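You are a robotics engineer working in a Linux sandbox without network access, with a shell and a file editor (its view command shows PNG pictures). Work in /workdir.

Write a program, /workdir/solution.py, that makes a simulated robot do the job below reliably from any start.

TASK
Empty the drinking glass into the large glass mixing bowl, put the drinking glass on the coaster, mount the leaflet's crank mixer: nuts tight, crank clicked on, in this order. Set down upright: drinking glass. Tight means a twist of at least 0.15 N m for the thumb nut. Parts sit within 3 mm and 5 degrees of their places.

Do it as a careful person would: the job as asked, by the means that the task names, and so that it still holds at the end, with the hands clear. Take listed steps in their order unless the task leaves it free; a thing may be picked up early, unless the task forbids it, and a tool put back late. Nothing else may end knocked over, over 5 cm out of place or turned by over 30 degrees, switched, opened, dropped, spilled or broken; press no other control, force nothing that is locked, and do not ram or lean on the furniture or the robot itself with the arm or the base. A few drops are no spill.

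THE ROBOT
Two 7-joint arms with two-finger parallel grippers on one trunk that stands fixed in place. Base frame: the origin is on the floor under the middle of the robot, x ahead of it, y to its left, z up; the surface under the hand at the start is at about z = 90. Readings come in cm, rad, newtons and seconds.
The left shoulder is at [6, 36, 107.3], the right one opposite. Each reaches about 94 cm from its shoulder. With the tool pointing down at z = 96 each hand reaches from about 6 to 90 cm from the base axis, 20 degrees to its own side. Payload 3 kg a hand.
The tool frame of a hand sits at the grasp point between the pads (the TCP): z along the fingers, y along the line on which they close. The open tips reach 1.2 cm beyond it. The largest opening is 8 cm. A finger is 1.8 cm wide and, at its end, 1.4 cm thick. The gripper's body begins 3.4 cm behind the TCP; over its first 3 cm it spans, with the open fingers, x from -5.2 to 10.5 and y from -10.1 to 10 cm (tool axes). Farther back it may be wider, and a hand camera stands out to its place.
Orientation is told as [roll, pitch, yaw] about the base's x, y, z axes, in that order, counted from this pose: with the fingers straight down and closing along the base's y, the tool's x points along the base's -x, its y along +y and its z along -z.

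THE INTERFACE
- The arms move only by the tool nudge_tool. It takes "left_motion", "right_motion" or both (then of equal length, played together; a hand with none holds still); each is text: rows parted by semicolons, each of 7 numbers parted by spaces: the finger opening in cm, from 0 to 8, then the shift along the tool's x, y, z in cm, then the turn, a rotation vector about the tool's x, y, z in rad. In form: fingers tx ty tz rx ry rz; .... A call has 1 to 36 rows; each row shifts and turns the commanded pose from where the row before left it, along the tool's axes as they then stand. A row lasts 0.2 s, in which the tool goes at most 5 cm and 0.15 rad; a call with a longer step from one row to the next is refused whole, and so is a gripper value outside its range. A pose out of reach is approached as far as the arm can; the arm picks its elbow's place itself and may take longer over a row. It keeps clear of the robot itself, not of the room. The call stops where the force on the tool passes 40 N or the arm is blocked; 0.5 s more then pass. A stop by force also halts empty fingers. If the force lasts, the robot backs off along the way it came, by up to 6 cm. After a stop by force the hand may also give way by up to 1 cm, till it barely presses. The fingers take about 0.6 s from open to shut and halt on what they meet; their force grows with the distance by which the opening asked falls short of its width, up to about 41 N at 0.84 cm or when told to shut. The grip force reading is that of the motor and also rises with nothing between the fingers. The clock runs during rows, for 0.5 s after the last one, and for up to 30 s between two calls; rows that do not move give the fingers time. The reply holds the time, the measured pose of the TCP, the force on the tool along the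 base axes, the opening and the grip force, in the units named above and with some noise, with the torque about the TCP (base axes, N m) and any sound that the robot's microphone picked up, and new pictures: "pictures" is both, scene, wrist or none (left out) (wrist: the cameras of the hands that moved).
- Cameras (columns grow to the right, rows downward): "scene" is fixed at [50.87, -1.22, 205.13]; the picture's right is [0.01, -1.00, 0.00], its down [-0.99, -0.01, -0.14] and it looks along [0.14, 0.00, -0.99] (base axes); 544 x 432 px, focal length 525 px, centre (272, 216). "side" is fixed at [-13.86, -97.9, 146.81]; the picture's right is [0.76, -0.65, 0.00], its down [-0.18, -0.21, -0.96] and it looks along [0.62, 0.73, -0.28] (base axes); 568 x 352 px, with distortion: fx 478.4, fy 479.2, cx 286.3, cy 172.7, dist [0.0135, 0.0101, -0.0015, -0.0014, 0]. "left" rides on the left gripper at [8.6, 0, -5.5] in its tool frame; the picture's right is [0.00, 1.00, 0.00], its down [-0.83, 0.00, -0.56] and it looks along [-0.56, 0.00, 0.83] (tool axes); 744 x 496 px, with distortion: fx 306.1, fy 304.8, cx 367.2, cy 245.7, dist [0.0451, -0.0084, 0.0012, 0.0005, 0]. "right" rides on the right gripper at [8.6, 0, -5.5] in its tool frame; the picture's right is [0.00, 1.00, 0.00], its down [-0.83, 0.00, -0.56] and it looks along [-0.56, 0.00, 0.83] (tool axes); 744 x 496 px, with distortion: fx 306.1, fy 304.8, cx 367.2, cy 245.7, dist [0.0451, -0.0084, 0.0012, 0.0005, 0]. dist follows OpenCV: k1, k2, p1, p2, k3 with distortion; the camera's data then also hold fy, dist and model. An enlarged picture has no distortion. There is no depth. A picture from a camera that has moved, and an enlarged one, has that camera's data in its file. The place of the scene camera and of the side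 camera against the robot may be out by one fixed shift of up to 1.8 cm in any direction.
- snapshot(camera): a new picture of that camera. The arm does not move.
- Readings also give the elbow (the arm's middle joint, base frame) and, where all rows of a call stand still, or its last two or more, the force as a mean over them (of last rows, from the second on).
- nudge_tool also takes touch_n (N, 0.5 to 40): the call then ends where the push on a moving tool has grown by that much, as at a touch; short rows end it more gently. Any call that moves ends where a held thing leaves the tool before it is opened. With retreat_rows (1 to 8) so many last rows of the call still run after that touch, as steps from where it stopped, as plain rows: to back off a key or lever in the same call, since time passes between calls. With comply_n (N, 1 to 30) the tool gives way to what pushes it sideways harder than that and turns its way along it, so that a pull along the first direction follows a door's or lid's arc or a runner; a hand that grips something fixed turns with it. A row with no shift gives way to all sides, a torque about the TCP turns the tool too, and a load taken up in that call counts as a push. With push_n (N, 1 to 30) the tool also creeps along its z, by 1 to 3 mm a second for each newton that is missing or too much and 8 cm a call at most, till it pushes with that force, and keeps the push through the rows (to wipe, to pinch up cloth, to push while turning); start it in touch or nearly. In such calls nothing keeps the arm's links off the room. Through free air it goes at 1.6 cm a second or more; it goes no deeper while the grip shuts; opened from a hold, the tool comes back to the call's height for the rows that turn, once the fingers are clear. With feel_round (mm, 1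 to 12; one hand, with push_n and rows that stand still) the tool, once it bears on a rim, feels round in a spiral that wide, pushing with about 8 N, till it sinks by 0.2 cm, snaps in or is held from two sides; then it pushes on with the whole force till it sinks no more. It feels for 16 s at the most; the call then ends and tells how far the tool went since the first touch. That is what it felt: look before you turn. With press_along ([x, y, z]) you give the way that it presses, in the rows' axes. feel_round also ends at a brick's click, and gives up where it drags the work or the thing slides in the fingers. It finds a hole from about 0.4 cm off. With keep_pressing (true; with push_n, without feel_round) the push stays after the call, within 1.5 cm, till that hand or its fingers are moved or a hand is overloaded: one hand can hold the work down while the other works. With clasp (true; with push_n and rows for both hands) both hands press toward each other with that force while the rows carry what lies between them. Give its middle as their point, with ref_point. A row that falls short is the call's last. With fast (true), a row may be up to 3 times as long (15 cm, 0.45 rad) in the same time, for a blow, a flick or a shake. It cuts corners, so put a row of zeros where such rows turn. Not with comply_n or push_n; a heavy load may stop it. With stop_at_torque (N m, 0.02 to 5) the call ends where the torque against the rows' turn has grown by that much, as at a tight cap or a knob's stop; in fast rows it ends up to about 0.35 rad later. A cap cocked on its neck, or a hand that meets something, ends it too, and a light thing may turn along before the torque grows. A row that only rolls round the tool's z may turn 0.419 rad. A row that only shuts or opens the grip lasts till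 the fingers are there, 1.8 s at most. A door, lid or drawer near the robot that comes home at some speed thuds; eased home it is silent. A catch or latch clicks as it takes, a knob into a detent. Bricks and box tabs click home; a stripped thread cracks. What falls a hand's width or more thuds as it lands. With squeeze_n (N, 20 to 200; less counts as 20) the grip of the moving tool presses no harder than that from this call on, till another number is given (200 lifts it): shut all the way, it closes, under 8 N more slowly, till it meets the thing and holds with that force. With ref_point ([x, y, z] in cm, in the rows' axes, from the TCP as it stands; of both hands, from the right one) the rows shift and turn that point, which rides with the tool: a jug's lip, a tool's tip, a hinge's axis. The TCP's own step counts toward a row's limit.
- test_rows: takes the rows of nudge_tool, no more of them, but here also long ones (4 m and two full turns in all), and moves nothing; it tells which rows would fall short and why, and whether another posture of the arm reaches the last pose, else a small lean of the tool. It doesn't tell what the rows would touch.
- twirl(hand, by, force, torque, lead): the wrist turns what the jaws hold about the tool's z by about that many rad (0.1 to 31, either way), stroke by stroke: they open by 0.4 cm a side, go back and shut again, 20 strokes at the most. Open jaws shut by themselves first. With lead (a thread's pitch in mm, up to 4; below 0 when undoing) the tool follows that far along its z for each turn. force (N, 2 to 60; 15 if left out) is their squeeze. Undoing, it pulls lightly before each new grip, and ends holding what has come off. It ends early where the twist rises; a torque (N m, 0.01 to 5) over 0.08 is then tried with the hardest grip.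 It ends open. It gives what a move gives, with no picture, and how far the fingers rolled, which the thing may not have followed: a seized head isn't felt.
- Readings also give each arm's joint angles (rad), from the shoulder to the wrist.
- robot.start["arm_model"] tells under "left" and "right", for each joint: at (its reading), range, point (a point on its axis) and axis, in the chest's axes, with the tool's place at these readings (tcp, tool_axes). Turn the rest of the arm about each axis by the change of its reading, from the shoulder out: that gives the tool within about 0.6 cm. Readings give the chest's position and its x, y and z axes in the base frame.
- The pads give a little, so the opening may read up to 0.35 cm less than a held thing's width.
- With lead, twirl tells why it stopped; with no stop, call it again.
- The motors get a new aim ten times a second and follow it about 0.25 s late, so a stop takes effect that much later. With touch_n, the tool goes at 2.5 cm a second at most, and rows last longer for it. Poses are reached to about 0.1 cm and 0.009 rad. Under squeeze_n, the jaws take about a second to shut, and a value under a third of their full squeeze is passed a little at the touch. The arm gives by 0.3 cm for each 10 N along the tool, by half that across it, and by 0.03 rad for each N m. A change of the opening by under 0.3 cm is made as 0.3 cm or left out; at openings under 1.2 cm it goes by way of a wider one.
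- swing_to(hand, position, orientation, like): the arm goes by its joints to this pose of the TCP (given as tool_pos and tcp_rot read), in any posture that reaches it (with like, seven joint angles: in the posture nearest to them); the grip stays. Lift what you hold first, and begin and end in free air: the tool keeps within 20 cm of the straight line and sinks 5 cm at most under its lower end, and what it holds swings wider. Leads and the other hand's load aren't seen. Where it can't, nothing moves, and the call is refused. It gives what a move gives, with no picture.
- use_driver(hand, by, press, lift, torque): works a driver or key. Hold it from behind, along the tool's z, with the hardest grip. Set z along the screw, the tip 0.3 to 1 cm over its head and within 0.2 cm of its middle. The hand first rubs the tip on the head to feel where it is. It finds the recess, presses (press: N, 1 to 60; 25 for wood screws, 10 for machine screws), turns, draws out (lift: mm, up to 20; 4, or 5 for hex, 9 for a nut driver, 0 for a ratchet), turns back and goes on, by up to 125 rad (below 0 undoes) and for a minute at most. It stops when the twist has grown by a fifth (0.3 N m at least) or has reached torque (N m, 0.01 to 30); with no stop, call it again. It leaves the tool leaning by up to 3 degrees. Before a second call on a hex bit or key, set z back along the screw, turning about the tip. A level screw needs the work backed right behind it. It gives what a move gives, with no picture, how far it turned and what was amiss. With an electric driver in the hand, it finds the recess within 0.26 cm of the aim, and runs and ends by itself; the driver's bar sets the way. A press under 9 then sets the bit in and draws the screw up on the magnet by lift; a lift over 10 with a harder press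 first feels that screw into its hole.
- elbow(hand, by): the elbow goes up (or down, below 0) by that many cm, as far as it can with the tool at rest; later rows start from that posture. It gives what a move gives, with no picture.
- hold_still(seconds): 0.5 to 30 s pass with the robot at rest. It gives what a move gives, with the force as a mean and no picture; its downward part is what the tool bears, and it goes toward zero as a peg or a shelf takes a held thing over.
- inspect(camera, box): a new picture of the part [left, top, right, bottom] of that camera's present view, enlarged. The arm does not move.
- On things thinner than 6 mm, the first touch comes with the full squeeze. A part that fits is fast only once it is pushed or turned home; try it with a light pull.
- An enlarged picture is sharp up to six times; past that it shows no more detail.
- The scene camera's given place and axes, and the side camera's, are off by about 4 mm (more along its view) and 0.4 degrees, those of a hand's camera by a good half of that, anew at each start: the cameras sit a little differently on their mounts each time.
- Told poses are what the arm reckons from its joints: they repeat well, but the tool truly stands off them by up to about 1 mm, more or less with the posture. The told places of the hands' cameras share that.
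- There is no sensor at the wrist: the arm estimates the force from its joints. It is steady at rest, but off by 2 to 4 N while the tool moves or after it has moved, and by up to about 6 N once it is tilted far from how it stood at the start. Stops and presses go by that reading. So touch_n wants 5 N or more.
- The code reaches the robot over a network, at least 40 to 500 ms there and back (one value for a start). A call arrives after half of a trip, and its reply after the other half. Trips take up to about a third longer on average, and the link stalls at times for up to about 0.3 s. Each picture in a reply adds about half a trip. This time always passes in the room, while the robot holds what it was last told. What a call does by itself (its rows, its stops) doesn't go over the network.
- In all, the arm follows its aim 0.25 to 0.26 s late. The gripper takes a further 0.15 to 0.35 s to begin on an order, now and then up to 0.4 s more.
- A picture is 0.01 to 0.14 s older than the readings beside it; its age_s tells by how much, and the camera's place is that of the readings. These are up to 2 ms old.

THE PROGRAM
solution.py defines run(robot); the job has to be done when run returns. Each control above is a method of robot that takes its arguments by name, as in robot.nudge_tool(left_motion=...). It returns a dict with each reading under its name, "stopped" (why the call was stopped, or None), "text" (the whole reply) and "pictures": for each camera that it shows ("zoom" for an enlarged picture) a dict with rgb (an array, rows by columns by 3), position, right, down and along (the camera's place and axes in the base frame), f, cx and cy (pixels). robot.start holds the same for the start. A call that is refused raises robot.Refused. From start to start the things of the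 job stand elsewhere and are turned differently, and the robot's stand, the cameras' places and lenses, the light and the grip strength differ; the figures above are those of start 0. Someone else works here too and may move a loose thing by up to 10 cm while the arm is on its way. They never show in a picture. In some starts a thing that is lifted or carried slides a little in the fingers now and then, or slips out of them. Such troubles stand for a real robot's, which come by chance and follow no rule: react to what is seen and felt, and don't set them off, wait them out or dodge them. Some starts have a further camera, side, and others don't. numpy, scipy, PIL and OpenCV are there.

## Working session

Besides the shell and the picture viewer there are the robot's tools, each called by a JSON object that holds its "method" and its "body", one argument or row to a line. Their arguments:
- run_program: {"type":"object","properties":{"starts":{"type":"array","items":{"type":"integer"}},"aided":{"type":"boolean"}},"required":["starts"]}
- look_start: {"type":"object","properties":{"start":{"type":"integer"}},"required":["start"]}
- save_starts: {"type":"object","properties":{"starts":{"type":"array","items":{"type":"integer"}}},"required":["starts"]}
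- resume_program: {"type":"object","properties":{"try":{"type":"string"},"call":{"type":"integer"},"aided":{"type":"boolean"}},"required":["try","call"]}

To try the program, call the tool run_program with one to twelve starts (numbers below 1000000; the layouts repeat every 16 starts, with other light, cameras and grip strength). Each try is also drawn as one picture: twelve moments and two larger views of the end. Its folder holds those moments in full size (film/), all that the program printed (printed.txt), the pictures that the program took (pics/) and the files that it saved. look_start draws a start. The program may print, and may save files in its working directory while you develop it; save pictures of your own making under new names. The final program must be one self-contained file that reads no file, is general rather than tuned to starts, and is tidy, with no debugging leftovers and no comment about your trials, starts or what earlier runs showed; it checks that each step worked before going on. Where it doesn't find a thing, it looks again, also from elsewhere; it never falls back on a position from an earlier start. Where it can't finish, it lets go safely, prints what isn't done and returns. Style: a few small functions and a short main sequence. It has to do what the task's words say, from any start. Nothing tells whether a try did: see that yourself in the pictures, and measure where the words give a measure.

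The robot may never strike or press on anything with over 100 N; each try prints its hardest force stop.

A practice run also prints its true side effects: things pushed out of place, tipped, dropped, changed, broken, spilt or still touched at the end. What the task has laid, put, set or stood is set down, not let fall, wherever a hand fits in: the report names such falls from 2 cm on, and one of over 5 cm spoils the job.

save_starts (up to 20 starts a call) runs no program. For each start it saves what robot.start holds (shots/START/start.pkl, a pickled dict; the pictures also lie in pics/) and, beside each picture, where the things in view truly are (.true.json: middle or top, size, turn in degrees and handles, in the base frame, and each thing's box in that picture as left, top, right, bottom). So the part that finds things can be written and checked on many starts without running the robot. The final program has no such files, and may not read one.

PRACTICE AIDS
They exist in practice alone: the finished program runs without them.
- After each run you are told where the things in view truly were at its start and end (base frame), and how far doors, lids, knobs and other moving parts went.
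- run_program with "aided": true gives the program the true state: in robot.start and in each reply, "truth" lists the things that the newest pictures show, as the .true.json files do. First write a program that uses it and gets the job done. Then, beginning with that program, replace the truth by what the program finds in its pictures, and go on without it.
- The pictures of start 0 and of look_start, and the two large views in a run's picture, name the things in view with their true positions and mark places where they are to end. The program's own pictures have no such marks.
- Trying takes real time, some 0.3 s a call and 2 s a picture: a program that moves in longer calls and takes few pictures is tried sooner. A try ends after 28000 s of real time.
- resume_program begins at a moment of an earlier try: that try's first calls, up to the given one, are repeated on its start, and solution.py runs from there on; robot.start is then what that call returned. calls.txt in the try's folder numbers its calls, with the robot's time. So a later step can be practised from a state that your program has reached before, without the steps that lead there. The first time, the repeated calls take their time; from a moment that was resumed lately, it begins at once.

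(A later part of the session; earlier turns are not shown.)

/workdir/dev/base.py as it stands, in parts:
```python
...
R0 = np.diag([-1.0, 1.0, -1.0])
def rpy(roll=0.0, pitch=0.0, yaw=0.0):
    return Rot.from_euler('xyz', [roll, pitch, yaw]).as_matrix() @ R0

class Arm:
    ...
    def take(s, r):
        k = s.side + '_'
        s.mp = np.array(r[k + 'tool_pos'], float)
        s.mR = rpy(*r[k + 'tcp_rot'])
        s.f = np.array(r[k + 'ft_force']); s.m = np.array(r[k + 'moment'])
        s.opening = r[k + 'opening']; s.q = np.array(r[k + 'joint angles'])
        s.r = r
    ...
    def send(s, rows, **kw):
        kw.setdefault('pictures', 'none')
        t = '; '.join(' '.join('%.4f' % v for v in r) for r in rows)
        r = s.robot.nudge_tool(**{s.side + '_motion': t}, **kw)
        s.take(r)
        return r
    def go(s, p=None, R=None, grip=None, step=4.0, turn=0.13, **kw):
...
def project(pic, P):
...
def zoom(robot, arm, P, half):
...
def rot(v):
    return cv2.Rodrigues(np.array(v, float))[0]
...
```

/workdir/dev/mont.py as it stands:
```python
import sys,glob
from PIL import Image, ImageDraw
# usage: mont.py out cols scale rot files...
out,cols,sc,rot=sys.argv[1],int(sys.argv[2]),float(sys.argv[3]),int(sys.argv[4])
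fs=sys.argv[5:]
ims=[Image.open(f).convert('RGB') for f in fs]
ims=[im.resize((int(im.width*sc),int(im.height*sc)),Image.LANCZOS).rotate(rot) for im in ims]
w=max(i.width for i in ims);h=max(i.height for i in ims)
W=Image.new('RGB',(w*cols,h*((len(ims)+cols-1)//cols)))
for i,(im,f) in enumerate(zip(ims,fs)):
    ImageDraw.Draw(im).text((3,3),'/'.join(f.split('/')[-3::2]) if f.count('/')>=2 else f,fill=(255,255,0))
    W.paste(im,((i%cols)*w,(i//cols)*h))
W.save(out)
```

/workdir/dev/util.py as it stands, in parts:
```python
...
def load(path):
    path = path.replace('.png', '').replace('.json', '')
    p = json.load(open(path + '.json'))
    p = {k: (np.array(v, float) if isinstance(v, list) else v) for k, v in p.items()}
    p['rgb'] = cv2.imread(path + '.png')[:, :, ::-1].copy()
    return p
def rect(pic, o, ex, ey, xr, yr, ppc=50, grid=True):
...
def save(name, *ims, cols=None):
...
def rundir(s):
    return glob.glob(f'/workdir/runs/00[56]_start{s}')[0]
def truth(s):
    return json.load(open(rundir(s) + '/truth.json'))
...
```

```bash
cd /workdir; head -n 22 runs/010_start12/printed.txt | cut -c1-220; ls runs/010_start12/pics | grep png | tr '\n' ' '; python3 dev/mont.py pics/m.png 3 0.6 180 $(ls runs/010_start12/pics/*_left.png | sed -n 7,22p | sed -n '1p;6p;10,16p')
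```

```text
bridge down [58.98 36.53 92.72] F [ 1.   0.5 -0.5] M [-0.1   0.03  0.03] op 8.0  
shut [58.98 36.51 92.72] F [ 0.3  0.6 -0.1] M [-0.19 -0.05  0.  ] op 4.78  
    mixer bridge [([65.0, 5.0, 112.6], -90.0, 0, [110.1, 115.2])]
set [ 64.97   5.01 101.09] F [0.5 0.1 0.3] M [ 0.18 -0.07  0.06] op 4.78 stopped in row 17 (left hand): the force on the tool changed 
    mixer bridge [([65.0, 5.0, 101.7], -90.0, 0, [99.1, 104.2])]
    large glass mixing bowl [([65.0, 5.0, 95.2], -90.0, 0, [90.0, 100.3])]
    mixer bridge [([65.0, 5.0, 101.7], -90.0, 0, [99.1, 104.2])]
    large glass mixing bowl [([65.0, 5.0, 95.2], -90.0, 0, [90.0, 100.3])]
beater shut [ 68.9   24.8  103.19] F [ 0.8  0.4 -1. ] M [-0.11  0.14 -0.09] op 1.28  
up [ 68.87  24.85 115.92] F [ 0.7  0.6 -0.8] M [-0.16 -0.1   0.01] op 1.28  
    beater [([68.9, 24.9, 110.1], -90.0, 0, [104.2, 116.0]), ([75.7, 24.8, 97.4], -90.0, 0, [91.4, 103.3])]
in [ 65.01   2.85 103.33] F [0.7 1.1 0.7] M [-0.11  0.05  0.25] op 1.28 stopped in row 28 (left hand): the force on the tool changed 
    beater [([65.0, 2.8, 97.5], -135.0, 0, [91.6, 103.5]), ([75.7, 24.8, 97.4], -90.0, 0, [91.4, 103.3])]
    beater [([65.0, 2.8, 97.5], -135.0, 0, [91.6, 103.5]), ([75.7, 24.8, 97.4], -90.0, 0, [91.4, 103.3])]
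beater shut [ 75.82  24.74 103.31] F [0.2 0.7 0.5] M [-0.02  0.11 -0.03] op 1.28  
up [ 75.75  24.77 115.94] F [ 1.   0.9 -1.2] M [-0.04  0.08 -0.14] op 1.28  
    beater [([65.0, 2.8, 97.5], -135.0, 0, [91.6, 103.5]), ([75.8, 24.8, 110.0], -90.0, 0, [104.1, 116.0])]
in [ 65.01   7.08 103.46] F [ 1.   0.5 -0.1] M [-0.11  0.11 -0.06] op 1.28 stopped in row 28 (left hand): the force on the tool changed 
    beater [([65.0, 2.8, 97.5], -135.0, 0, [91.6, 103.5]), ([65.0, 7.1, 97.5], -45.0, 0, [91.6, 103.5])]
    beater [([65.0, 2.8, 97.5], -135.0, 0, [91.6, 103.5]), ([65.0, 7.1, 97.5], -45.0, 0, [91.6, 103.5])]
gb down [56.46 23.04 95.84] F [1.8 1.8 0.5] M [-0.48  0.    0.09] op 6.48 stopped in row 13 (left hand): the force on the tool passed  
shut [56.41 23.05 95.98] F [1.  1.8 4.8] M [-0.65 -0.04  0.07] op 0.94  
069_right.png 069_scene.png 076_scene.png 077_left.png 079_left.png 082_left.png 084_left.png 085_left.png 088_left.png 092_left.png 093_left.png 096_left.png 097_left.png 100_left.png 104_left.png 105_left.png 107_left.png 108_left.png 111_left.png 115_left.png 117_left.png 118_left.png 120_left.png 122_left.png 126_scene.png 129_right.png 132_right.png 133_right.png 134_right.png 137_right.png 139_right.png 142_right.png 145_right.png 146_right.png 147_right.png 150_right.png 152_right.png 
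```

View /workdir/pics/m.png

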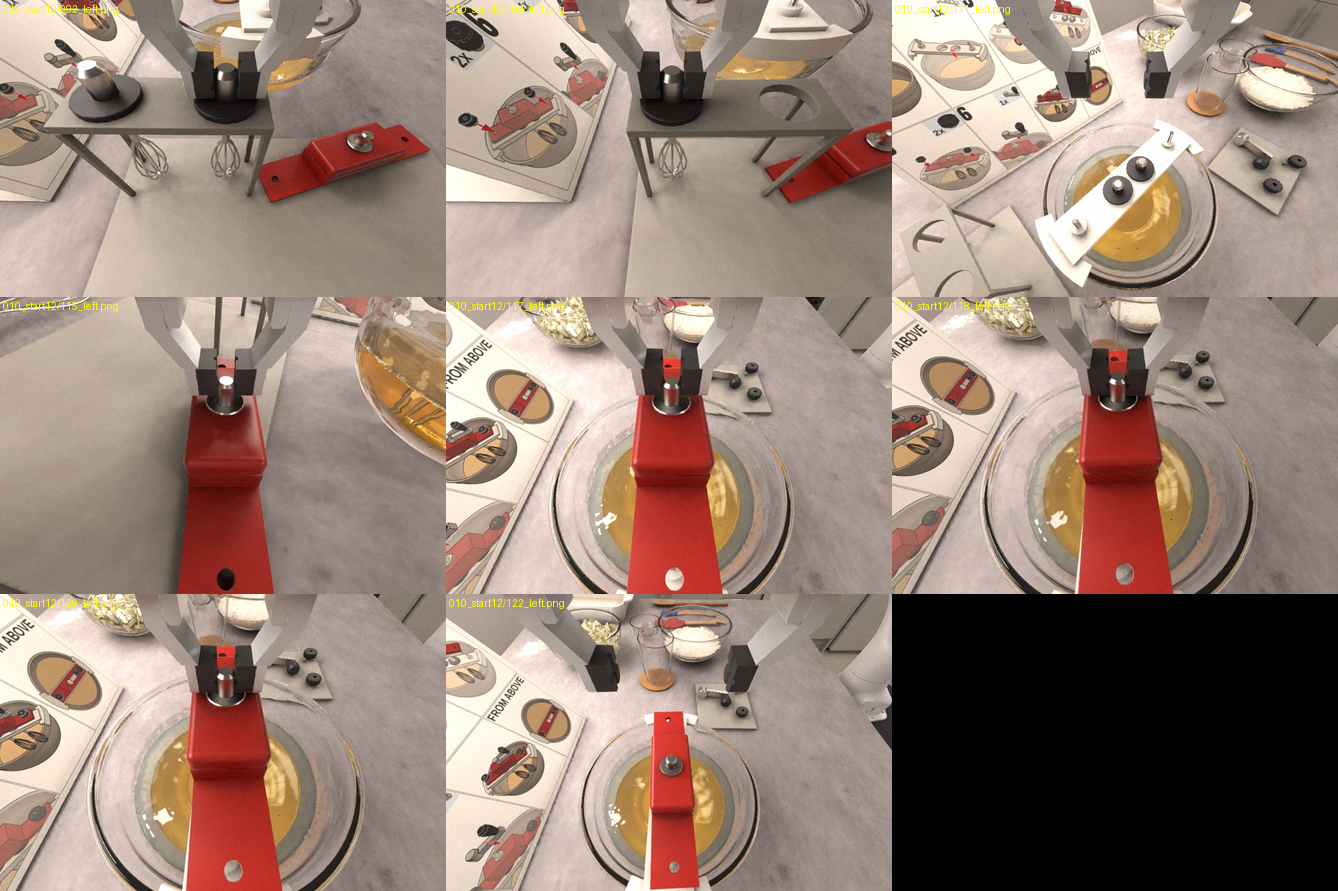

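```bash
cd /workdir; sed -n 54,90p runs/010_start12/calls.txt | tr '\n' ';' | cut -c1-1500; cat > dev/exp.py <<'E'
D = np.radians
class X:
    def __init__(s, robot):
        s.robot = robot; s.T = {}; s.L = Arm(robot, 'left'); s.R = Arm(robot, 'right')
        s.L.grip, s.R.grip = s.L.opening, s.R.opening
        s.note(robot.start)
    def note(s, r, *names):
        s.T.update({t['name']: [] for t in r.get('truth', [])})
        for t in r.get('truth', []):
            s.T[t['name']].append({**t, 'centre': t.get('centre', t.get('top'))})
        for n in names:
            print('   ', n, [(t['centre'], t['yaw'], t['tilt'], t['foot_top_z']) for t in s.T.get(n, [])])
    def c(s, n, i=0): return np.array(s.T[n][i]['centre'])
    def show(s, a, tag):
        print(tag, a.mp.round(2), 'F', a.f, 'M', a.m, 'op', a.opening, [l[:110] for l in a.r['text'].split('\n') if not l.startswith(('left', 'right', 'chest', 'clock', 'stops so'))])
    def sync(s, a, r):
        a.take(r); a.p, a.R = a.mp.copy(), a.mR.copy(); a.grip = a.opening
E
cat > dev/t4.py <<'E'
def run(robot):
    x = X(robot); a = x.L; note, show = x.note, x.show
    c = np.array([56.0, 22.7]); b = x.c('mixer bridge')
    a.go([*c[:2], 112], rpy(0, 0, D(-45)), grip=3, pictures='wrist')
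    a.go([*c[:2], 100], step=2)
    a.go([*c[:2], 95.6], step=0.5, touch_n=7); show(a, 'gb down')
    a.go(grip=0, pictures='wrist'); show(a, 'shut')
    a.go([*c[:2], 114], step=2)
    r = a.go([*b[:2], 114], rpy(0, 0, D(27)), pictures='wrist'); note(r, 'gearbox', 'mixer bridge')
    r = a.go([*b[:2], 109.5], step=2, pictures='wrist')
    r = a.go([*b[:2], 105], step=0.15, touch_n=7, pictures='wrist'); show(a, 'set'); note(r, 'gearbox', 'mixer bridge')
    if a.mp[2] > 107.3:
        r = a.send([[0] * 7] * 3, push_n=10, feel_round=4, pictures='wrist'); x.sync(a, r); show(a, 'feel'); note(r, 'gearbox', 'mixer bridge')
    a.go(grip=3)
    r = a.go([*b[:2], 118], step=2, pictures='wrist'); note(r, 'gearbox', 'mixer bridge', 'beater')
    a.go([*a.p[:2], 125]); a.go([35, 45, 130], rpy())
    note(robot.snapshot(camera='scene'))
    nuts = [np.array(t['centre']) for t in x.T['thumb nut']]
    gc = x.c('gearbox')
    a = x.R
    for c, s in zip(nuts, (1, -1)):
        a.go([*c[:2], 112], rpy(), grip=4.5)
        a.go([*c[:2], 92.25], step=2); show(a, 'nut down')
        a.go(grip=0, pictures='wrist'); show(a, 'shut')
        a.go([*c[:2], 112], step=2)
        h = gc + [0, 8.2 * s, 0]
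        r = a.go([*h[:2], 112], rpy(), pictures='wrist'); note(r, 'thumb nut')
        r = a.go([*h[:2], 106.3], step=2, pictures='wrist')
        r = a.go([*h[:2], 103], step=0.1, touch_n=6, pictures='wrist'); show(a, 'set'); note(r, 'thumb nut')
        for k in range(5):
            r = robot.twirl(hand='right', by=31, force=15, torque=0.25, lead=1.0); x.sync(a, r)
            show(a, 'twirl')
            note(robot.snapshot(camera='right'), 'thumb nut')
            if r['stopped']: break
        a.go(grip=4.5)
        a.go([*h[:2], 112], step=2, pictures='wrist')
E
cat dev/base.py dev/exp.py dev/t4.py > solution.py
```

```text
54 88.4 s nudge_tool;55 89.9 s nudge_tool;56 93.9 s nudge_tool;57 95.2 s nudge_tool;58 99.2 s nudge_tool;59 99.3 s snapshot;60 101.8 s nudge_tool;61 104.0 s nudge_tool;62 105.7 s nudge_tool;63 108.4 s nudge_tool;64 111.7 s nudge_tool;65 113.4 s nudge_tool;66 117.7 s nudge_tool;67 119.0 s nudge_tool;68 121.0 s nudge_tool;69 122.9 s nudge_tool;70 125.2 s nudge_tool;71 126.4 s nudge_tool;72 129.7 s nudge_tool;73 131.9 s nudge_tool;74 132.7 s nudge_tool;75 139.1 s nudge_tool;76 140.6 s nudge_tool;77 142.8 s nudge_tool;78 144.9 s nudge_tool;79 147.2 s nudge_tool;80 148.6 s nudge_tool;81 151.9 s nudge_tool;82 154.1 s nudge_tool;83 154.9 s nudge_tool;84 161.1 s nudge_tool;85 162.4 s nudge_tool;86 164.7 s nudge_tool;87 167.3 s nudge_tool;88 170.7 s nudge_tool;89 172.3 s nudge_tool;90 174.8 s nudge_tool;
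```

{"method": "resume_program", "body": {
  "try": "010_start12",
  "call": 86,
  "aided": true
}}

```text
start 12: the program ran to its end; ended at 442 s after 39 calls; force stops 0; side effects: none; picture: runs/011_start12/film.png
truly, at the start (base frame, cm): drinking glass middle [69.5, -13.2, 95.4], turned 164.0 degrees; large glass mixing bowl middle [65.0, 5.0, 95.2], turned -90.0 degrees; coaster top [69.0, -29.1, 90.5], turned -107.0 degrees; mixer bridge middle [59.0, 36.5, 93.3], turned 0.0 degrees; beater middle [68.9, 24.8, 97.4], turned -90.0 degrees; beater middle [75.7, 24.8, 97.4], turned -90.0 degrees; gearbox middle [56.0, 22.7, 93.1], turned -162.0 degrees; thumb nut middle [48.7, -16.0, 91.6], turned -90.0 degrees; thumb nut middle [47.4, -24.4, 91.6], turned 55.0 degrees; crank middle [54.7, -20.6, 92.0], turned 174.0 degrees; mixer board middle [62.5, 31.0, 95.6], turned -90.0 degrees; crank board middle [52.2, -19.5, 90.8], turned -90.0 degrees
truly, at the end (base frame, cm): drinking glass middle [68.8, -28.9, 96.0], turned 167.0 degrees; large glass mixing bowl middle [65.3, 5.2, 95.2], turned -88.0 degrees; coaster top [69.0, -29.1, 90.5], turned -107.0 degrees; mixer bridge middle [64.5, 5.3, 101.6], turned -96.0 degrees; beater middle [64.2, 3.0, 97.5], turned -141.0 degrees; beater middle [64.7, 7.5, 97.5], turned -50.0 degrees; gearbox middle [64.5, 5.2, 104.3], turned -95.0 degrees; thumb nut middle [65.4, 13.5, 103.2], turned -122.0 degrees; thumb nut middle [62.5, 3.3, 91.4], turned 112.0 degrees; crank middle [54.7, -20.6, 92.0], turned 174.0 degrees; crank board middle [52.2, -19.5, 90.8], turned -90.0 degrees; mixer leaflet middle [94.9, 5.9, 103.3], turned -92.0 degrees; coaster middle [69.0, -29.1, 90.3],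 turned -107.0 degrees; mixer board middle [62.5, 31.0, 95.6], turned -90.0 degrees; glass flour bowl middle [59.1, -41.7, 94.5], turned -73.0 degrees; balloon whisk middle [62.8, 47.5, 92.2], turned 4.0 degrees
.0, 4.9, 104.3], -90.0, 0, [102.0, 106.7])]
    mixer bridge [([65.0, 5.0, 101.6], -90.0, 0, [99.1, 104.2])]
    gearbox [([65.0, 4.9, 104.3], -90.0, 0, [102.0, 106.7])]
    mixer bridge [([65.0, 5.0, 101.6], -90.0, 0, [99.1, 104.2])]
    beater [([65.0, 2.8, 97.5], -135.0, 0, [91.6, 103.5]), ([65.0, 7.1, 97.5], -45.0, 0, [91.6, 103.5])]
nut down [ 48.68 -15.98  92.23] F [0.3 0.3 1.7] M [-0.01 -0.07  0.09] op 4.5 []
shut [ 48.69 -15.97  92.23] F [0.4 0.6 1.9] M [ 0.   -0.03  0.07] op 2.62 []
    thumb nut [([64.7, 12.5, 111.5], -90.0, 0, [110.7, 112.3]), ([47.4, -24.4, 91.6], 55.0, 0, [90.8, 92.4])]
set [ 64.96  13.13 104.42] F [ 0.3 -0.9  0.5] M [ 0.22 -0.09  0.18] op 2.62 ['stopped in row 26 (right hand): the force on the tool changed by as much as was asked; the commanded pose now ']
    thumb nut [([65.0, 13.1, 103.8], -90.0, 0, [103.0, 104.6]), ([47.4, -24.4, 91.6], 55.0, 0, [90.8, 92.4])]
twirl [ 65.15  13.15 104.1 ] F [-0.3 -0.1 -0.1] M [ 0.02 -0.12  0.21] op 4.14 ['fingers rolled: 16.755', 'strokes: 6']
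    thumb nut [([65.2, 13.1, 103.6], 29.0, 0, [102.8, 104.4]), ([47.4, -24.4, 91.6], 55.0, 0, [90.8, 92.4])]
twirl [ 65.24  13.12 103.78] F [-0.5 -0.4 -0.8] M [ 0.07 -0.14  0.14] op 4.14 ['fingers rolled: 15.708', 'strokes: 6']
    thumb nut [([65.2, 13.1, 103.3], -152.0, 0, [102.5, 104.1]), ([47.4, -24.4, 91.6], 55.0, 0, [90.8, 92.4])]
twirl [ 65.2   13.24 103.7 ] F [1.  0.7 1.1] M [ 0.04 -0.03  0.17] op 4.19 ['fingers rolled: 5.445', 'strokes: 4', 'stopped: the twist at the wrist rose to the torque asked for']
    thumb nut [([65.5, 13.2, 103.2], -125.0, 0, [102.4, 104.0]), ([47.4, -24.4, 91.6], 55.0, 0, [90.8, 92.4])]
nut down [ 47.52 -24.5   92.34] F [ 0.7 -1.4  1.1] M [ 0.07 -0.08  0.06] op 4.5 []
shut [ 47.52 -24.5   92.29] F [ 0.7 -1.5  0.1] M [ 0.12 -0.12  0.08] op 2.59 []
    thumb nut [([65.5, 13.2, 103.2], -125.0, 0, [102.4, 104.0]), ([65.0, -3.5, 111.4], 54.0, 0, [110.6, 112.2])]
set [ 65.    -3.37 103.9 ] F [0.2 1.5 0.9] M [-0.1  -0.12  0.04] op 2.59 ['stopped in row 29 (right hand): the force on the tool changed by as much as was asked; the commanded pose now ']
    thumb nut [([65.5, 13.2, 103.2], -125.0, 0, [102.4, 104.0]), ([64.9, -3.5, 103.3], 54.0, 0, [102.4, 104.1])]
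twirl [ 64.    -3.71 103.7 ] F [-0.7 -1.   0.6] M [ 0.19 -0.11  0.17] op 0.48 ['fingers rolled: 4.363', 'strokes: 2', 'stopped: the grip shut on nothing']
    thumb nut [([65.4, 13.5, 103.2], -122.0, 0, [102.4, 104.0]), ([62.5, 3.3, 91.4], 112.0, 180, [90.6, 92.2])]
```

```bash
cd /workdir; head -n 9 runs/011_start12/printed.txt | cut -c1-260; ls runs/011_start12/pics | grep png | tr '\n' ' '; python3 dev/mont.py pics/m.png 3 0.6 180 $(ls runs/011_start12/pics/*_left.png | sed -n '3,7p') $(ls runs/011_start12/pics/*_right.png | sed -n '1p;3,5p;7p;11,12p')
```

```text
gb down [56.11 22.67 95.57] F [ 1.2  1.4 -1.2] M [-0.32  0.03  0.1 ] op 2.98 []
shut [56.11 22.66 95.59] F [ 2.2  1.4 -0.7] M [-0.3  -0.06  0.11] op 0.93 []
    gearbox [([64.9, 4.9, 111.6], -90.0, 0, [109.2, 113.9])]
    mixer bridge [([65.0, 5.0, 101.7], -90.0, 0, [99.1, 104.2])]
set [ 65.04   4.89 106.76] F [ 0.5  0.8 -0.9] M [-0.11 -0.08 -0.11] op 0.93 ['stopped in row 23 (left hand): the force on the tool changed by as much as was asked; the commanded pose now l']
    gearbox [([65.0, 4.9, 104.3], -90.0, 0, [102.0, 106.7])]
    mixer bridge [([65.0, 5.0, 101.6], -90.0, 0, [99.1, 104.2])]
    gearbox [([65.0, 4.9, 104.3], -90.0, 0, [102.0, 106.7])]
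    mixer bridge [([65.0, 5.0, 101.6], -90.0, 0, [99.1, 104.2])]
112_left.png 113_left.png 117_left.png 119_left.png 120_left.png 121_left.png 124_left.png 127_scene.png 130_right.png 132_right.png 134_right.png 135_right.png 138_right.png 141_right.png 144_right.png 146_right.png 149_right.png 151_right.png 152_right.png 153_right.png 157_right.png 159_right.png 
```

View /workdir/pics/m.png

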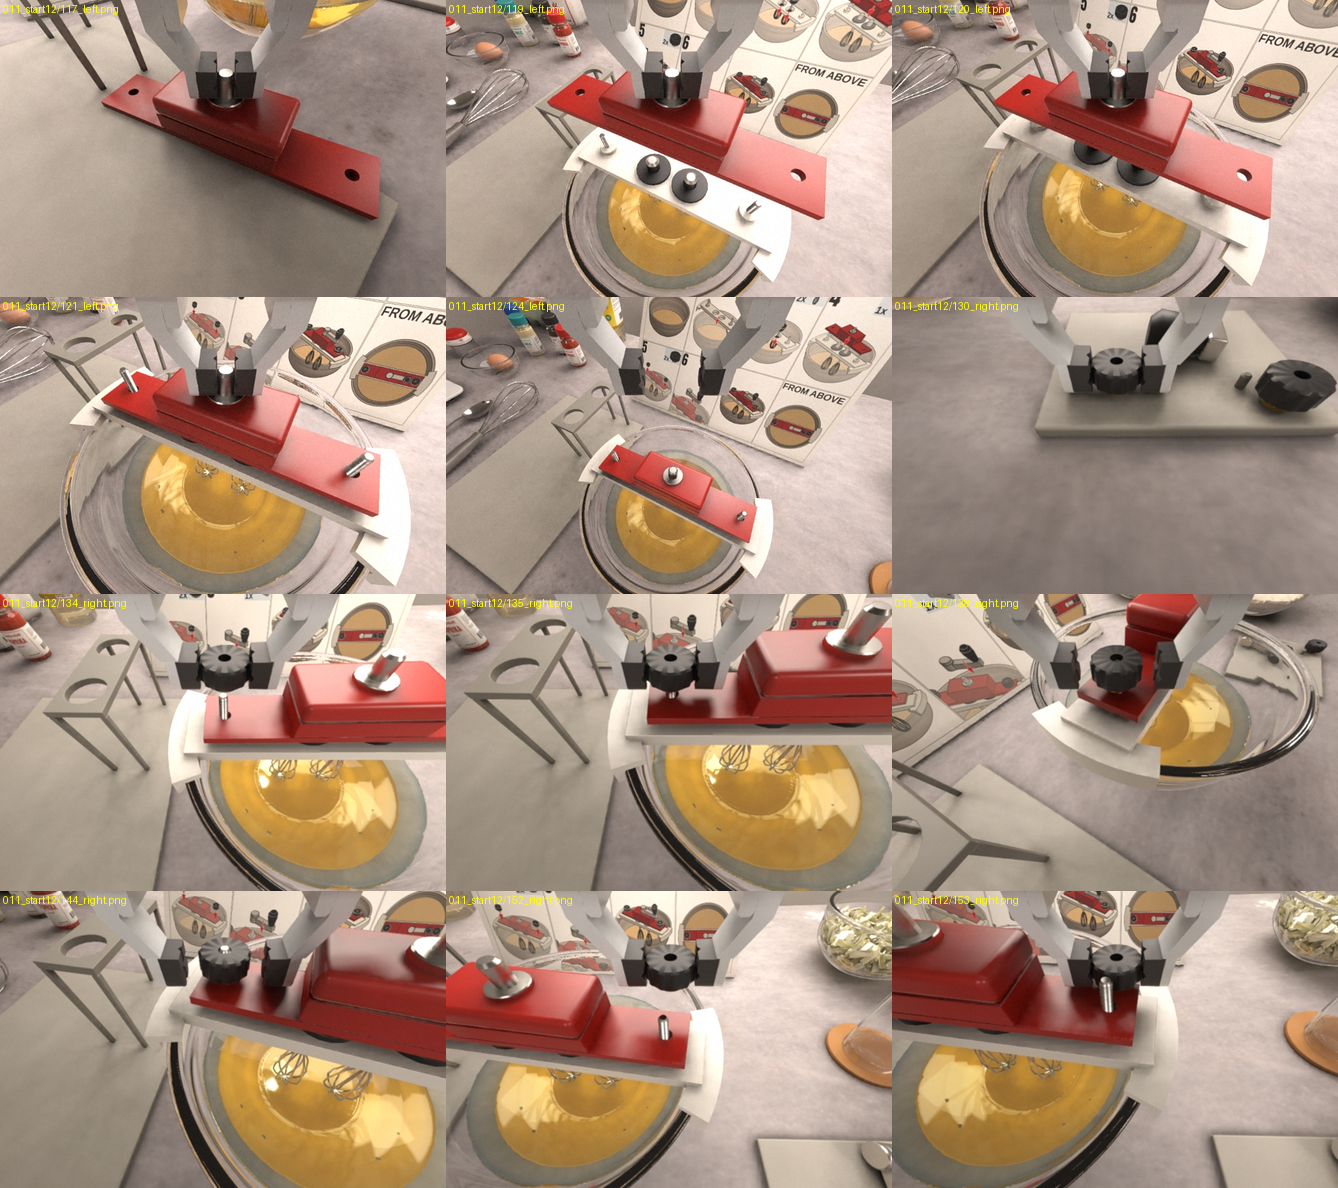

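```bash
cd /workdir; sed -n 87,130p runs/011_start12/calls.txt | tr '\n' ';' | sed 's/nudge_tool/n/g' | cut -c1-1500; echo; cd dev; python3 -c "
from util import *
for s in range(16):
    T=truth(s); print(s,[ (t['yaw']) for t in T if t['name']=='large glass mixing bowl'],end=' ')
"
```

```text
87 166.4 s n;88 168.3 s n;89 170.8 s n;90 172.2 s n;91 175.0 s n;92 177.6 s n;93 179.1 s n;94 184.4 s n;95 185.7 s n;96 187.6 s n;97 188.7 s n;98 192.0 s n;99 192.1 s snapshot;100 194.8 s n;101 197.4 s n;102 199.2 s n;103 202.1 s n;104 204.7 s n;105 206.2 s n;106 212.1 s n;107 275.2 s twirl;108 275.4 s snapshot;109 338.2 s twirl;110 338.4 s snapshot;111 376.0 s twirl;112 376.2 s snapshot;113 377.6 s n;114 379.2 s n;115 382.6 s n;116 385.2 s n;117 386.5 s n;118 389.2 s n;119 391.3 s n;120 392.6 s n;121 399.1 s n;122 438.9 s twirl;123 439.1 s snapshot;124 440.6 s n;125 442.3 s n;

0 [-90.0] 1 [-92.0] 2 [-90.0] 3 [-90.0] 4 [-90.0] 5 [0.0] 6 [-90.0] 7 [2.0] 8 [-90.0] 9 [-90.0] 10 [-90.0] 11 [-90.0] 12 [-90.0] 13 [-86.0] 14 [-90.0] 15 [-90.0] 
```

```bash
cd /workdir; cat > dev/t4.py <<'E'
def run(robot):
    x = X(robot); a = x.R; note, show = x.note, x.show
    r = robot.twirl(hand='right', by=31, force=15, torque=0.06, lead=1.0); x.sync(a, r); show(a, 'twirl')
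    note(robot.snapshot(camera='right'), 'thumb nut', 'mixer bridge')
    print(a.r['right_tcp_rot'], a.q)
    a.go(R=rpy(0, 0, D(60)))
    a.go(grip=0); show(a, 'shut')
    for k in range(14):
        r = a.send([[0, 0, 0, 0, 0, 0, 0.05]] * 2 + [[0] * 7] * 3, pictures='wrist')
        note(r)
        print(k, r['right_tcp_rot'][2], a.m, a.f, a.opening, [(t['centre'], t['yaw']) for n in ('thumb nut', 'mixer bridge') for t in x.T[n] if t['centre'][2] > 100])
E
cat dev/base.py dev/exp.py dev/t4.py > solution.py
```

```text
(no output)
```

{"method": "resume_program", "body": {
  "try": "011_start12",
  "call": 109,
  "aided": true
}}

```text
start 12: the program ran to its end; ended at 423 s after 18 calls; force stops 0; side effects: mx nut0 is still touched; picture: runs/012_start12/film.png
truly, at the start (base frame, cm): drinking glass middle [69.5, -13.2, 95.4], turned 164.0 degrees; large glass mixing bowl middle [65.0, 5.0, 95.2], turned -90.0 degrees; coaster top [69.0, -29.1, 90.5], turned -107.0 degrees; mixer bridge middle [59.0, 36.5, 93.3], turned 0.0 degrees; beater middle [68.9, 24.8, 97.4], turned -90.0 degrees; beater middle [75.7, 24.8, 97.4], turned -90.0 degrees; gearbox middle [56.0, 22.7, 93.1], turned -162.0 degrees; thumb nut middle [48.7, -16.0, 91.6], turned -90.0 degrees; thumb nut middle [47.4, -24.4, 91.6], turned 55.0 degrees; crank middle [54.7, -20.6, 92.0], turned 174.0 degrees; mixer board middle [62.5, 31.0, 95.6], turned -90.0 degrees; crank board middle [52.2, -19.5, 90.8], turned -90.0 degrees
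truly, at the end (base frame, cm): drinking glass middle [68.8, -28.9, 96.0], turned 167.0 degrees; large glass mixing bowl middle [65.0, 4.8, 95.2], turned -92.0 degrees; coaster top [69.0, -29.1, 90.5], turned -107.0 degrees; mixer bridge middle [64.3, 5.0, 101.7], turned -101.0 degrees; beater middle [63.9, 2.8, 97.5], turned -145.0 degrees; beater middle [64.7, 7.1, 97.5], turned -55.0 degrees; gearbox middle [64.2, 4.9, 104.3], turned -100.0 degrees; thumb nut middle [65.8, 13.0, 103.2], turned -139.0 degrees; thumb nut middle [47.4, -24.4, 91.6], turned 55.0 degrees; crank middle [54.7, -20.6, 92.0], turned 174.0 degrees; mixer board middle [62.5, 31.0, 95.6], turned -90.0 degrees; mixer leaflet middle [94.9, 5.9, 103.3], turned -92.0 degrees; balloon whisk middle [62.8, 47.5, 92.2], turned 4.0 degrees; crank board middle [52.2, -19.5, 90.8], turned -90.0 degrees; coaster middle [69.0, -29.1, 90.3], turned -107.0 degrees; tablespoon middle [59.0, 56.0, 90.9], turned -2.0 degrees
twirl [ 65.2   13.17 103.7 ] F [ 0.2 -0.2  0.6] M [ 0.2  -0.12  0.09] op 4.14 ['fingers rolled: 5.009', 'strokes: 8', 'stopped: the twist at the wrist rose to the torque asked for']
    thumb nut [([65.2, 13.1, 103.2], -88.0, 0, [102.4, 104.0]), ([47.4, -24.4, 91.6], 55.0, 0, [90.8, 92.4])]
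    mixer bridge [([65.0, 4.9, 101.6], -91.0, 0, [99.1, 104.2])]
[0.002, 0.003, 1.105] [ 0.583  0.848  0.215  0.887 -0.162  1.424 -0.354]
shut [ 65.2   13.17 103.7 ] F [-1.4  0.1 -0.2] M [-0.01 -0.47  0.23] op 2.62 []
0 0.951 [ 0.17 -0.26  0.04] [-0.1 -2.   1.6] 2.62 [([65.2, 13.1, 103.2], -94.0), ([65.0, 4.9, 101.6], -91.0)]
1 0.854 [-0.04 -0.06  0.17] [-0.1 -0.5  1.1] 2.62 [([65.2, 13.1, 103.2], -100.0), ([65.0, 4.9, 101.6], -91.0)]
2 0.752 [0.03 0.04 0.18] [2.4 0.2 1.6] 2.62 [([65.2, 13.1, 103.2], -105.0), ([64.9, 4.9, 101.6], -92.0)]
3 0.655 [ 0.12 -0.09  0.25] [2.  0.  1.7] 2.62 [([65.2, 13.1, 103.2], -111.0), ([64.7, 5.0, 101.6], -94.0)]
4 0.551 [ 0.09 -0.2   0.19] [1.2 0.9 1.4] 2.61 [([65.2, 13.2, 103.2], -114.0), ([64.6, 5.0, 101.6], -95.0)]
5 0.454 [ 0.03 -0.31  0.17] [0.6 2.8 0. ] 2.59 [([65.2, 13.3, 103.2], -117.0), ([64.2, 5.1, 101.6], -97.0)]
6 0.353 [-0.09 -0.38  0.32] [-1.2  3.6  1. ] 2.58 [([65.4, 13.2, 103.2], -118.0), ([64.3, 5.1, 101.6], -98.0)]
7 0.257 [ 0.03 -0.31  0.31] [0.4 2.2 1.8] 2.56 [([65.4, 13.2, 103.2], -121.0), ([64.2, 5.1, 101.6], -99.0)]
8 0.161 [ 0.04 -0.25  0.36] [ 1.9  2.8 -0.6] 2.56 [([65.5, 13.2, 103.2], -125.0), ([64.2, 5.1, 101.7], -99.0)]
9 0.058 [-0.04 -0.15  0.34] [3.7 3.6 1.6] 2.56 [([65.6, 13.2, 103.2], -130.0), ([64.2, 5.1, 101.7], -99.0)]
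10 -0.037 [ 0.37 -0.33  0.36] [3.8 2.  1.1] 2.58 [([65.6, 13.1, 103.3], -134.0), ([64.3, 5.0, 101.7], -100.0)]
11 -0.135 [-0.17 -0.37  0.32] [3.3 5.3 0.9] 2.58 [([65.7, 13.1, 103.3], -138.0), ([64.2, 5.0, 101.7], -100.0)]
12 -0.237 [ 0.09 -0.04  0.45] [2.8 4.  1.5] 2.61 [([65.7, 13.1, 103.2], -138.0), ([64.3, 5.0, 101.7], -100.0)]
13 -0.339 [-0.12 -0.13  0.36] [1.8 4.8 0. ] 2.62 [([65.8, 13.0, 103.2], -139.0), ([64.3, 5.0, 101.7], -101.0)]
```

```bash
cd /workdir/dev; python3 -c "
from util import *
for s in range(16):
    T=truth(s); print(s,[ (t['name'][:5],t['centre'],t['yaw'],t['tilt'],t['foot_top_z']) for t in T if t['name'] in('crank','thumb nut')],[(t['centre'][:2],t['yaw']) for t in T if t['name']=='crank board'])
"; ls ../runs/003_start12/pics/*.png | xargs -n1 basename | tr '\n' ' '; ls ../runs/006_start9/pics/*.png | xargs -n1 basename | tr '\n' ' '
```

```text
0 [('thumb', [59.1, -25.4, 91.6], -87.0, 0, [90.8, 92.4]), ('thumb', [61.1, -30.3, 91.6], 165.0, 0, [90.8, 92.4]), ('crank', [66.2, -25.8, 92.0], -70.0, 82, [90.3, 93.8])] [([62.8, -28.7], -87.0)]
1 [('thumb', [49.0, -5.7, 91.6], -87.0, 0, [90.8, 92.4]), ('thumb', [51.1, -10.6, 91.6], -1.0, 0, [90.8, 92.4]), ('crank', [55.7, -8.9, 93.1], -87.0, 0, [90.8, 95.4])] [([52.7, -9.0], -87.0)]
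2 [('thumb', [53.7, -26.0, 91.6], -90.0, 0, [90.8, 92.4]), ('thumb', [53.7, -33.0, 91.6], -90.0, 0, [90.8, 92.4]), ('crank', [61.9, -34.0, 91.8], -170.0, 81, [90.3, 93.4])] [([57.2, -29.5], -90.0)]
3 [('thumb', [58.0, -15.9, 91.6], -85.0, 0, [90.8, 92.4]), ('thumb', [58.6, -22.8, 91.6], -85.0, 0, [90.8, 92.4]), ('crank', [63.9, -18.1, 92.0], -75.0, 82, [90.3, 93.8])] [([61.8, -19.1], -85.0)]
4 [('thumb', [53.5, -4.8, 91.6], -81.0, 0, [90.8, 92.4]), ('thumb', [54.6, -11.7, 91.6], -81.0, 0, [90.8, 92.4]), ('crank', [60.8, -5.7, 92.0], -124.0, 82, [90.3, 93.7])] [([57.5, -7.7], -81.0)]
5 [('thumb', [53.4, -19.6, 91.6], -92.0, 0, [90.8, 92.4]), ('thumb', [53.1, -26.6, 91.6], -92.0, 0, [90.8, 92.4]), ('crank', [59.0, -20.7, 92.0], 88.0, 82, [90.3, 93.8])] [([56.7, -23.3], -92.0)]
6 [('thumb', [53.0, -28.0, 91.6], -97.0, 0, [90.8, 92.4]), ('thumb', [53.9, -32.3, 91.6], -76.0, 0, [90.8, 92.4]), ('crank', [59.0, -24.0, 92.0], -61.0, 82, [90.3, 93.8])] [([56.4, -28.1], -76.0)]
7 [('thumb', [48.5, -25.9, 91.6], -81.0, 0, [90.8, 92.4]), ('thumb', [49.6, -32.8, 91.6], -81.0, 0, [90.8, 92.4]), ('crank', [55.4, -28.3, 93.1], -81.0, 0, [90.8, 95.4])] [([52.5, -28.8], -81.0)]
8 [('thumb', [48.5, -15.4, 91.6], -86.0, 0, [90.8, 92.4]), ('thumb', [49.0, -22.4, 91.6], -86.0, 0, [90.8, 92.4]), ('crank', [55.8, -15.9, 92.0], 179.0, 82, [90.3, 93.8])] [([52.3, -18.6], -86.0)]
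9 [('thumb', [48.6, -15.2, 91.6], -94.0, 0, [90.8, 92.4]), ('thumb', [43.9, -37.1, 90.8], -169.0, 0, [90.0, 91.6]), ('crank', [54.8, -19.2, 93.1], -94.0, 0, [90.8, 95.4])] [([51.8, -18.9], -94.0)]
10 [('thumb', [53.7, -16.0, 91.6], -90.0, 0, [90.8, 92.4]), ('thumb', [53.7, -23.0, 91.6], -90.0, 0, [90.8, 92.4]), ('crank', [62.6, -18.0, 92.0], 116.0, 82, [90.3, 93.8])] [([57.2, -19.5], -90.0)]
11 [('thumb', [53.9, -20.6, 91.6], -91.0, 0, [90.8, 92.4]), ('thumb', [53.7, -27.6, 91.6], -91.0, 0, [90.8, 92.4]), ('crank', [59.8, -25.4, 92.0], 65.0, 82, [90.3, 93.8])] [([57.3, -24.2], -91.0)]
12 [('thumb', [48.7, -16.0, 91.6], -90.0, 0, [90.8, 92.4]), ('thumb', [47.4, -24.4, 91.6], 55.0, 0, [90.8, 92.4]), ('crank', [54.7, -20.6, 92.0], 174.0, 82, [90.3, 93.8])] [([52.2, -19.5], -90.0)]
13 [('thumb', [49.8, -19.9, 91.6], -91.0, 0, [90.8, 92.4]), ('thumb', [49.7, -26.9, 91.6], -91.0, 0, [90.8, 92.4]), ('crank', [56.2, -23.5, 93.1], -91.0, 0, [90.8, 95.4])] [([53.2, -23.4], -91.0)]
14 [('thumb', [49.9, -17.6, 91.6], 10.0, 0, [90.8, 92.4]), ('thumb', [56.4, -21.3, 91.6], -24.0, 0, [90.8, 92.4]), ('crank', [57.1, -14.6, 91.9], -163.0, 82, [90.3, 93.6])] [([53.5, -19.4], -89.0)]
15 [('thumb', [48.1, -21.0, 91.6], -86.0, 0, [90.8, 92.4]), ('thumb', [50.7, -25.1, 91.6], 110.0, 0, [90.8, 92.4]), ('crank', [54.9, -24.0, 93.1], -86.0, 0, [90.8, 95.4])] [([51.9, -24.2], -86.0)]
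000_left.png 000_right.png 000_scene.png 000_side.png 005_right.png 006_zoom.png 007_zoom.png 008_zoom.png 009_zoom.png 015_zoom.png 020_zoom.png 025_zoom.png 030_zoom.png 035_zoom.png 041_zoom.png 046_zoom.png 051_zoom.png 055_zoom.png 060_zoom.png 065_zoom.png 070_zoom.png 000_left.png 000_right.png 000_scene.png 000_side.png 003_scene.png 005_left.png 007_left.png 010_left.png 012_left.png 017_zoom.png 022_zoom.png 026_zoom.png 031_zoom.png 036_zoom.png 040_zoom.png 046_right.png 048_right.png 051_right.png 053_right.png 058_zoom.png 063_zoom.png 068_zoom.png 072_zoom.png 077_zoom.png 
```

```bash
cd /workdir; python3 - <<'E'
import sys; sys.path.insert(0,'dev')
from util import *
ims=[]
for s in (9,1,7,12,14,2):
    c=[t for t in truth(s) if t['name']=='crank'][0]['centre']
    for f in sorted(glob.glob(rundir(s)+'/pics/*zoom.png')):
        p=load(f); u,v=project(p,c); z=(np.array(c)-p['position'])@p['along']
        if z>0 and abs(u-372)<60 and abs(v-248)<60 and abs(z-32)<3:
            ims.append(cv2.resize(p['rgb'][int(v)-150:int(v)+150,int(u)-190:int(u)+190][::-1,::-1],None,fx=.9,fy=.9))
save('m',*ims,cols=4)
E
```

```text
(no output)
```

View /workdir/pics/m.png

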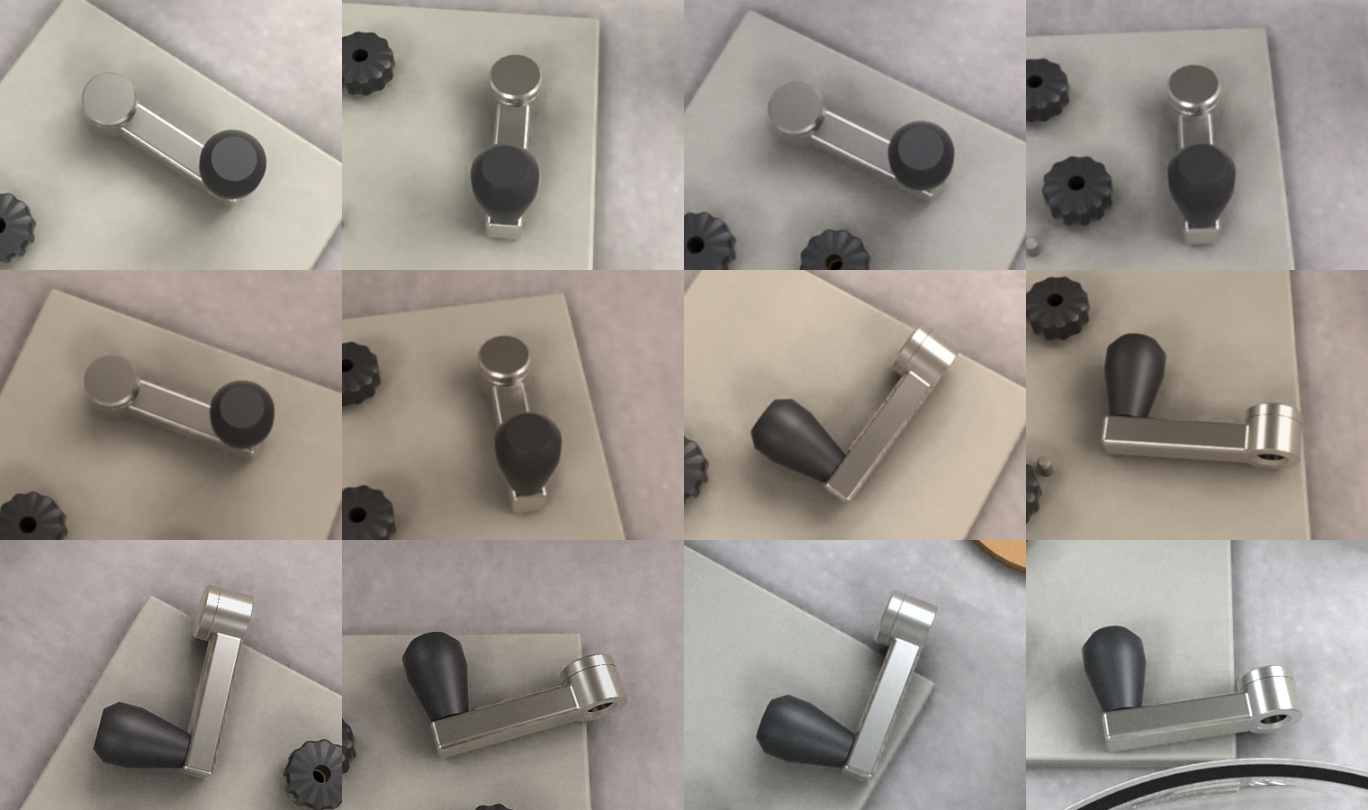

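```bash
cd /workdir; python3 - <<'E'
import sys; sys.path.insert(0,'dev')
from util import *
ims=[]
for s in (14,9):
    t=[t for t in truth(s) if t['name']=='crank'][0]; c=np.array(t['centre']); y=np.radians(t['yaw'])
    for f in sorted(glob.glob(rundir(s)+'/pics/*zoom.png')):
        p=load(f); u,v=project(p,c); z=(np.array(c)-p['position'])@p['along']
        if z>0 and abs(u-372)<60 and abs(v-248)<60 and abs(z-32)<3:
            ex=np.array([np.cos(y),np.sin(y),0]); ey=np.array([-ex[1],ex[0],0])
            ims.append(rect(p,[c[0],c[1],91.8],ex,ey,(-5,5),(-3.5,3.5),66))
save('m',*ims,cols=2)
E
```

```text
(no output)
```

View /workdir/pics/m.png

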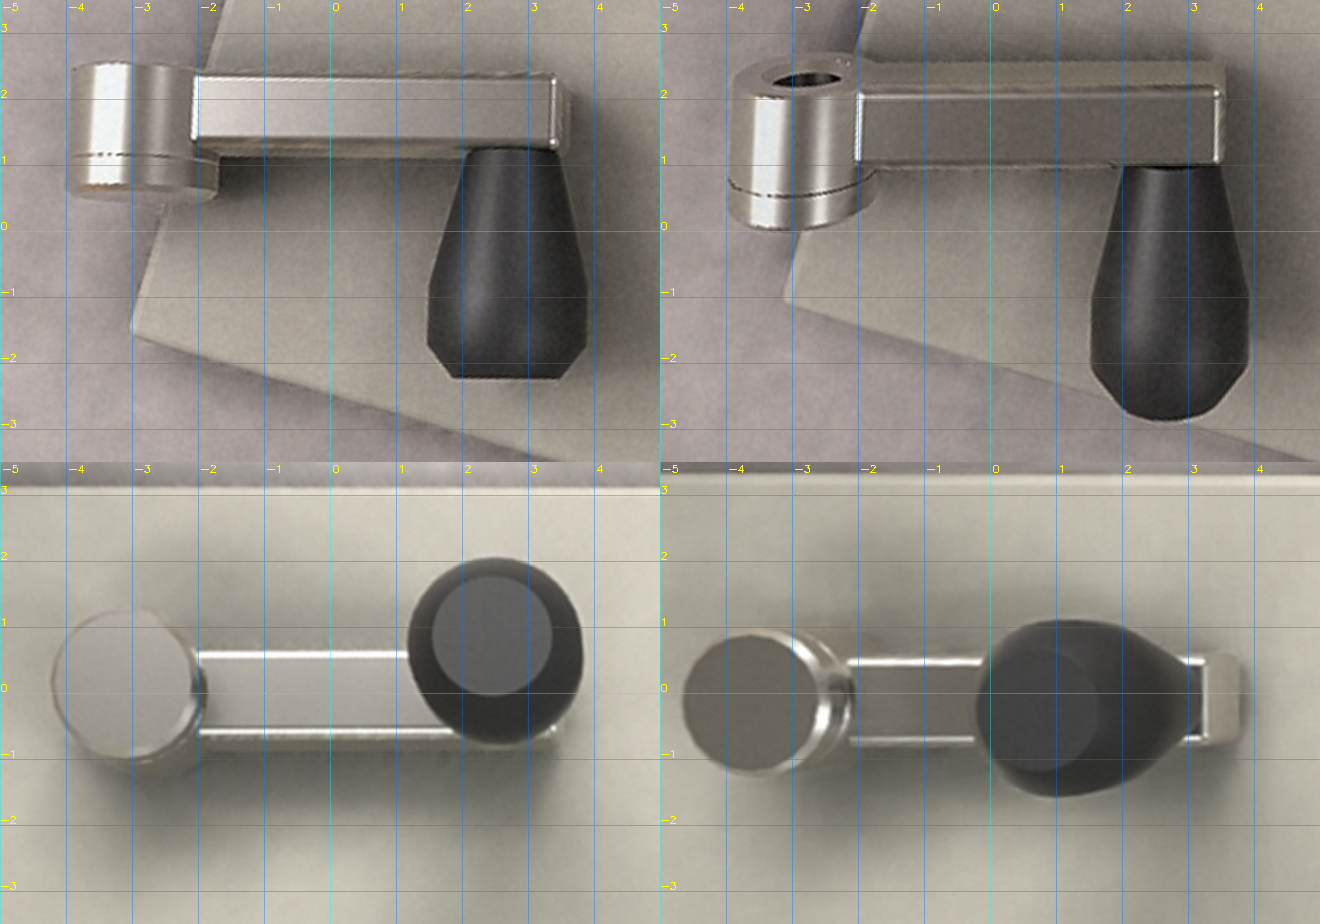

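```bash
cd /workdir; cat > dev/t4.py <<'E'
def run(robot):
    x = X(robot); a = x.R; note, show = x.note, x.show
    t = x.T['crank'][0]; gc = x.c('gearbox')
    Rc = rot([0, 0, D(t['yaw'])]) @ rot([D(82), 0, 0])
    pc = x.c('crank') - Rc @ [2.85, 0, 2.3]
    # tool in the crank frame: closing along x, camera on the knob's top side
    al = D(60)
    z = np.array([0, -np.sin(al), -np.cos(al)]); xx = np.array([0, -np.cos(al), np.sin(al)])
    G = np.stack([xx, np.cross(z, xx), z], 1); g = np.array([5.6, 0, 3.55]) - 0.3 * z
    P, R = pc + Rc @ g, Rc @ G
    print(P, Rot.from_matrix(R @ R0).as_euler('xyz', True))
    a.go([*P[:2], 115], R, grip=4)
    a.go(P - 6 * R[:, 2], step=2, pictures='wrist')
    a.go(P, step=0.5, touch_n=7); show(a, 'down')
    a.go(grip=0, pictures='wrist'); show(a, 'shut')
    a.go(P + [0, 0, 15], step=2)
    Rs = rot([0, 0, D(t['yaw'] + 60)]); ps = np.array([38, -22, 90.0])
    P, R = ps + Rs @ g, Rs @ G
    print(P, Rot.from_matrix(R @ R0).as_euler('xyz', True))
    r = a.go(P + [0, 0, 12], R, pictures='wrist'); note(r, 'crank'); show(a, 'over')
    a.go(P + [0, 0, 1.5], step=2)
    r = a.go(P - [0, 0, 1], step=0.15, touch_n=6, pictures='wrist'); show(a, 'set'); note(r, 'crank')
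    a.go(grip=4.5)
    r = a.go(a.p - 6 * R[:, 2], step=1, pictures='wrist'); note(r, 'crank')
    t = x.T['crank'][0]; y = D(t['yaw']); h = x.c('crank') - 2.85 * np.array([np.cos(y), np.sin(y), 0])
    a.go(a.p + [0, 0, 8])
    a.go([*h[:2], 104], rpy(0, 0, y), pictures='wrist')
    a.go([*h[:2], 91.5], step=2)
    a.go(grip=0, pictures='wrist'); show(a, 'shut')
    a.go([*h[:2], 114], step=2)
    r = a.go([*gc[:2], 114], rpy(0, 0, D(-90)), pictures='wrist'); note(r, 'crank', 'gearbox')
    r = a.go([*gc[:2], 109], step=2, pictures='wrist')
    r = a.go([*gc[:2], 105], step=0.1, touch_n=6, pictures='wrist'); show(a, 'set'); note(r, 'crank')
    for f in (10, 16, 22, 30):
        r = a.send([[0] * 7] * 8, push_n=f, pictures='wrist'); x.sync(a, r); a.grip = 0; show(a, 'push %d' % f); note(r, 'crank')
    r = a.go(a.p + [0, 0, 0.9], step=0.1, touch_n=30, pictures='wrist'); show(a, 'pull'); note(r, 'crank', 'gearbox')
    print(r.keys())
E
cat dev/base.py dev/exp.py dev/t4.py > solution.py
```

```text
(no output)
```

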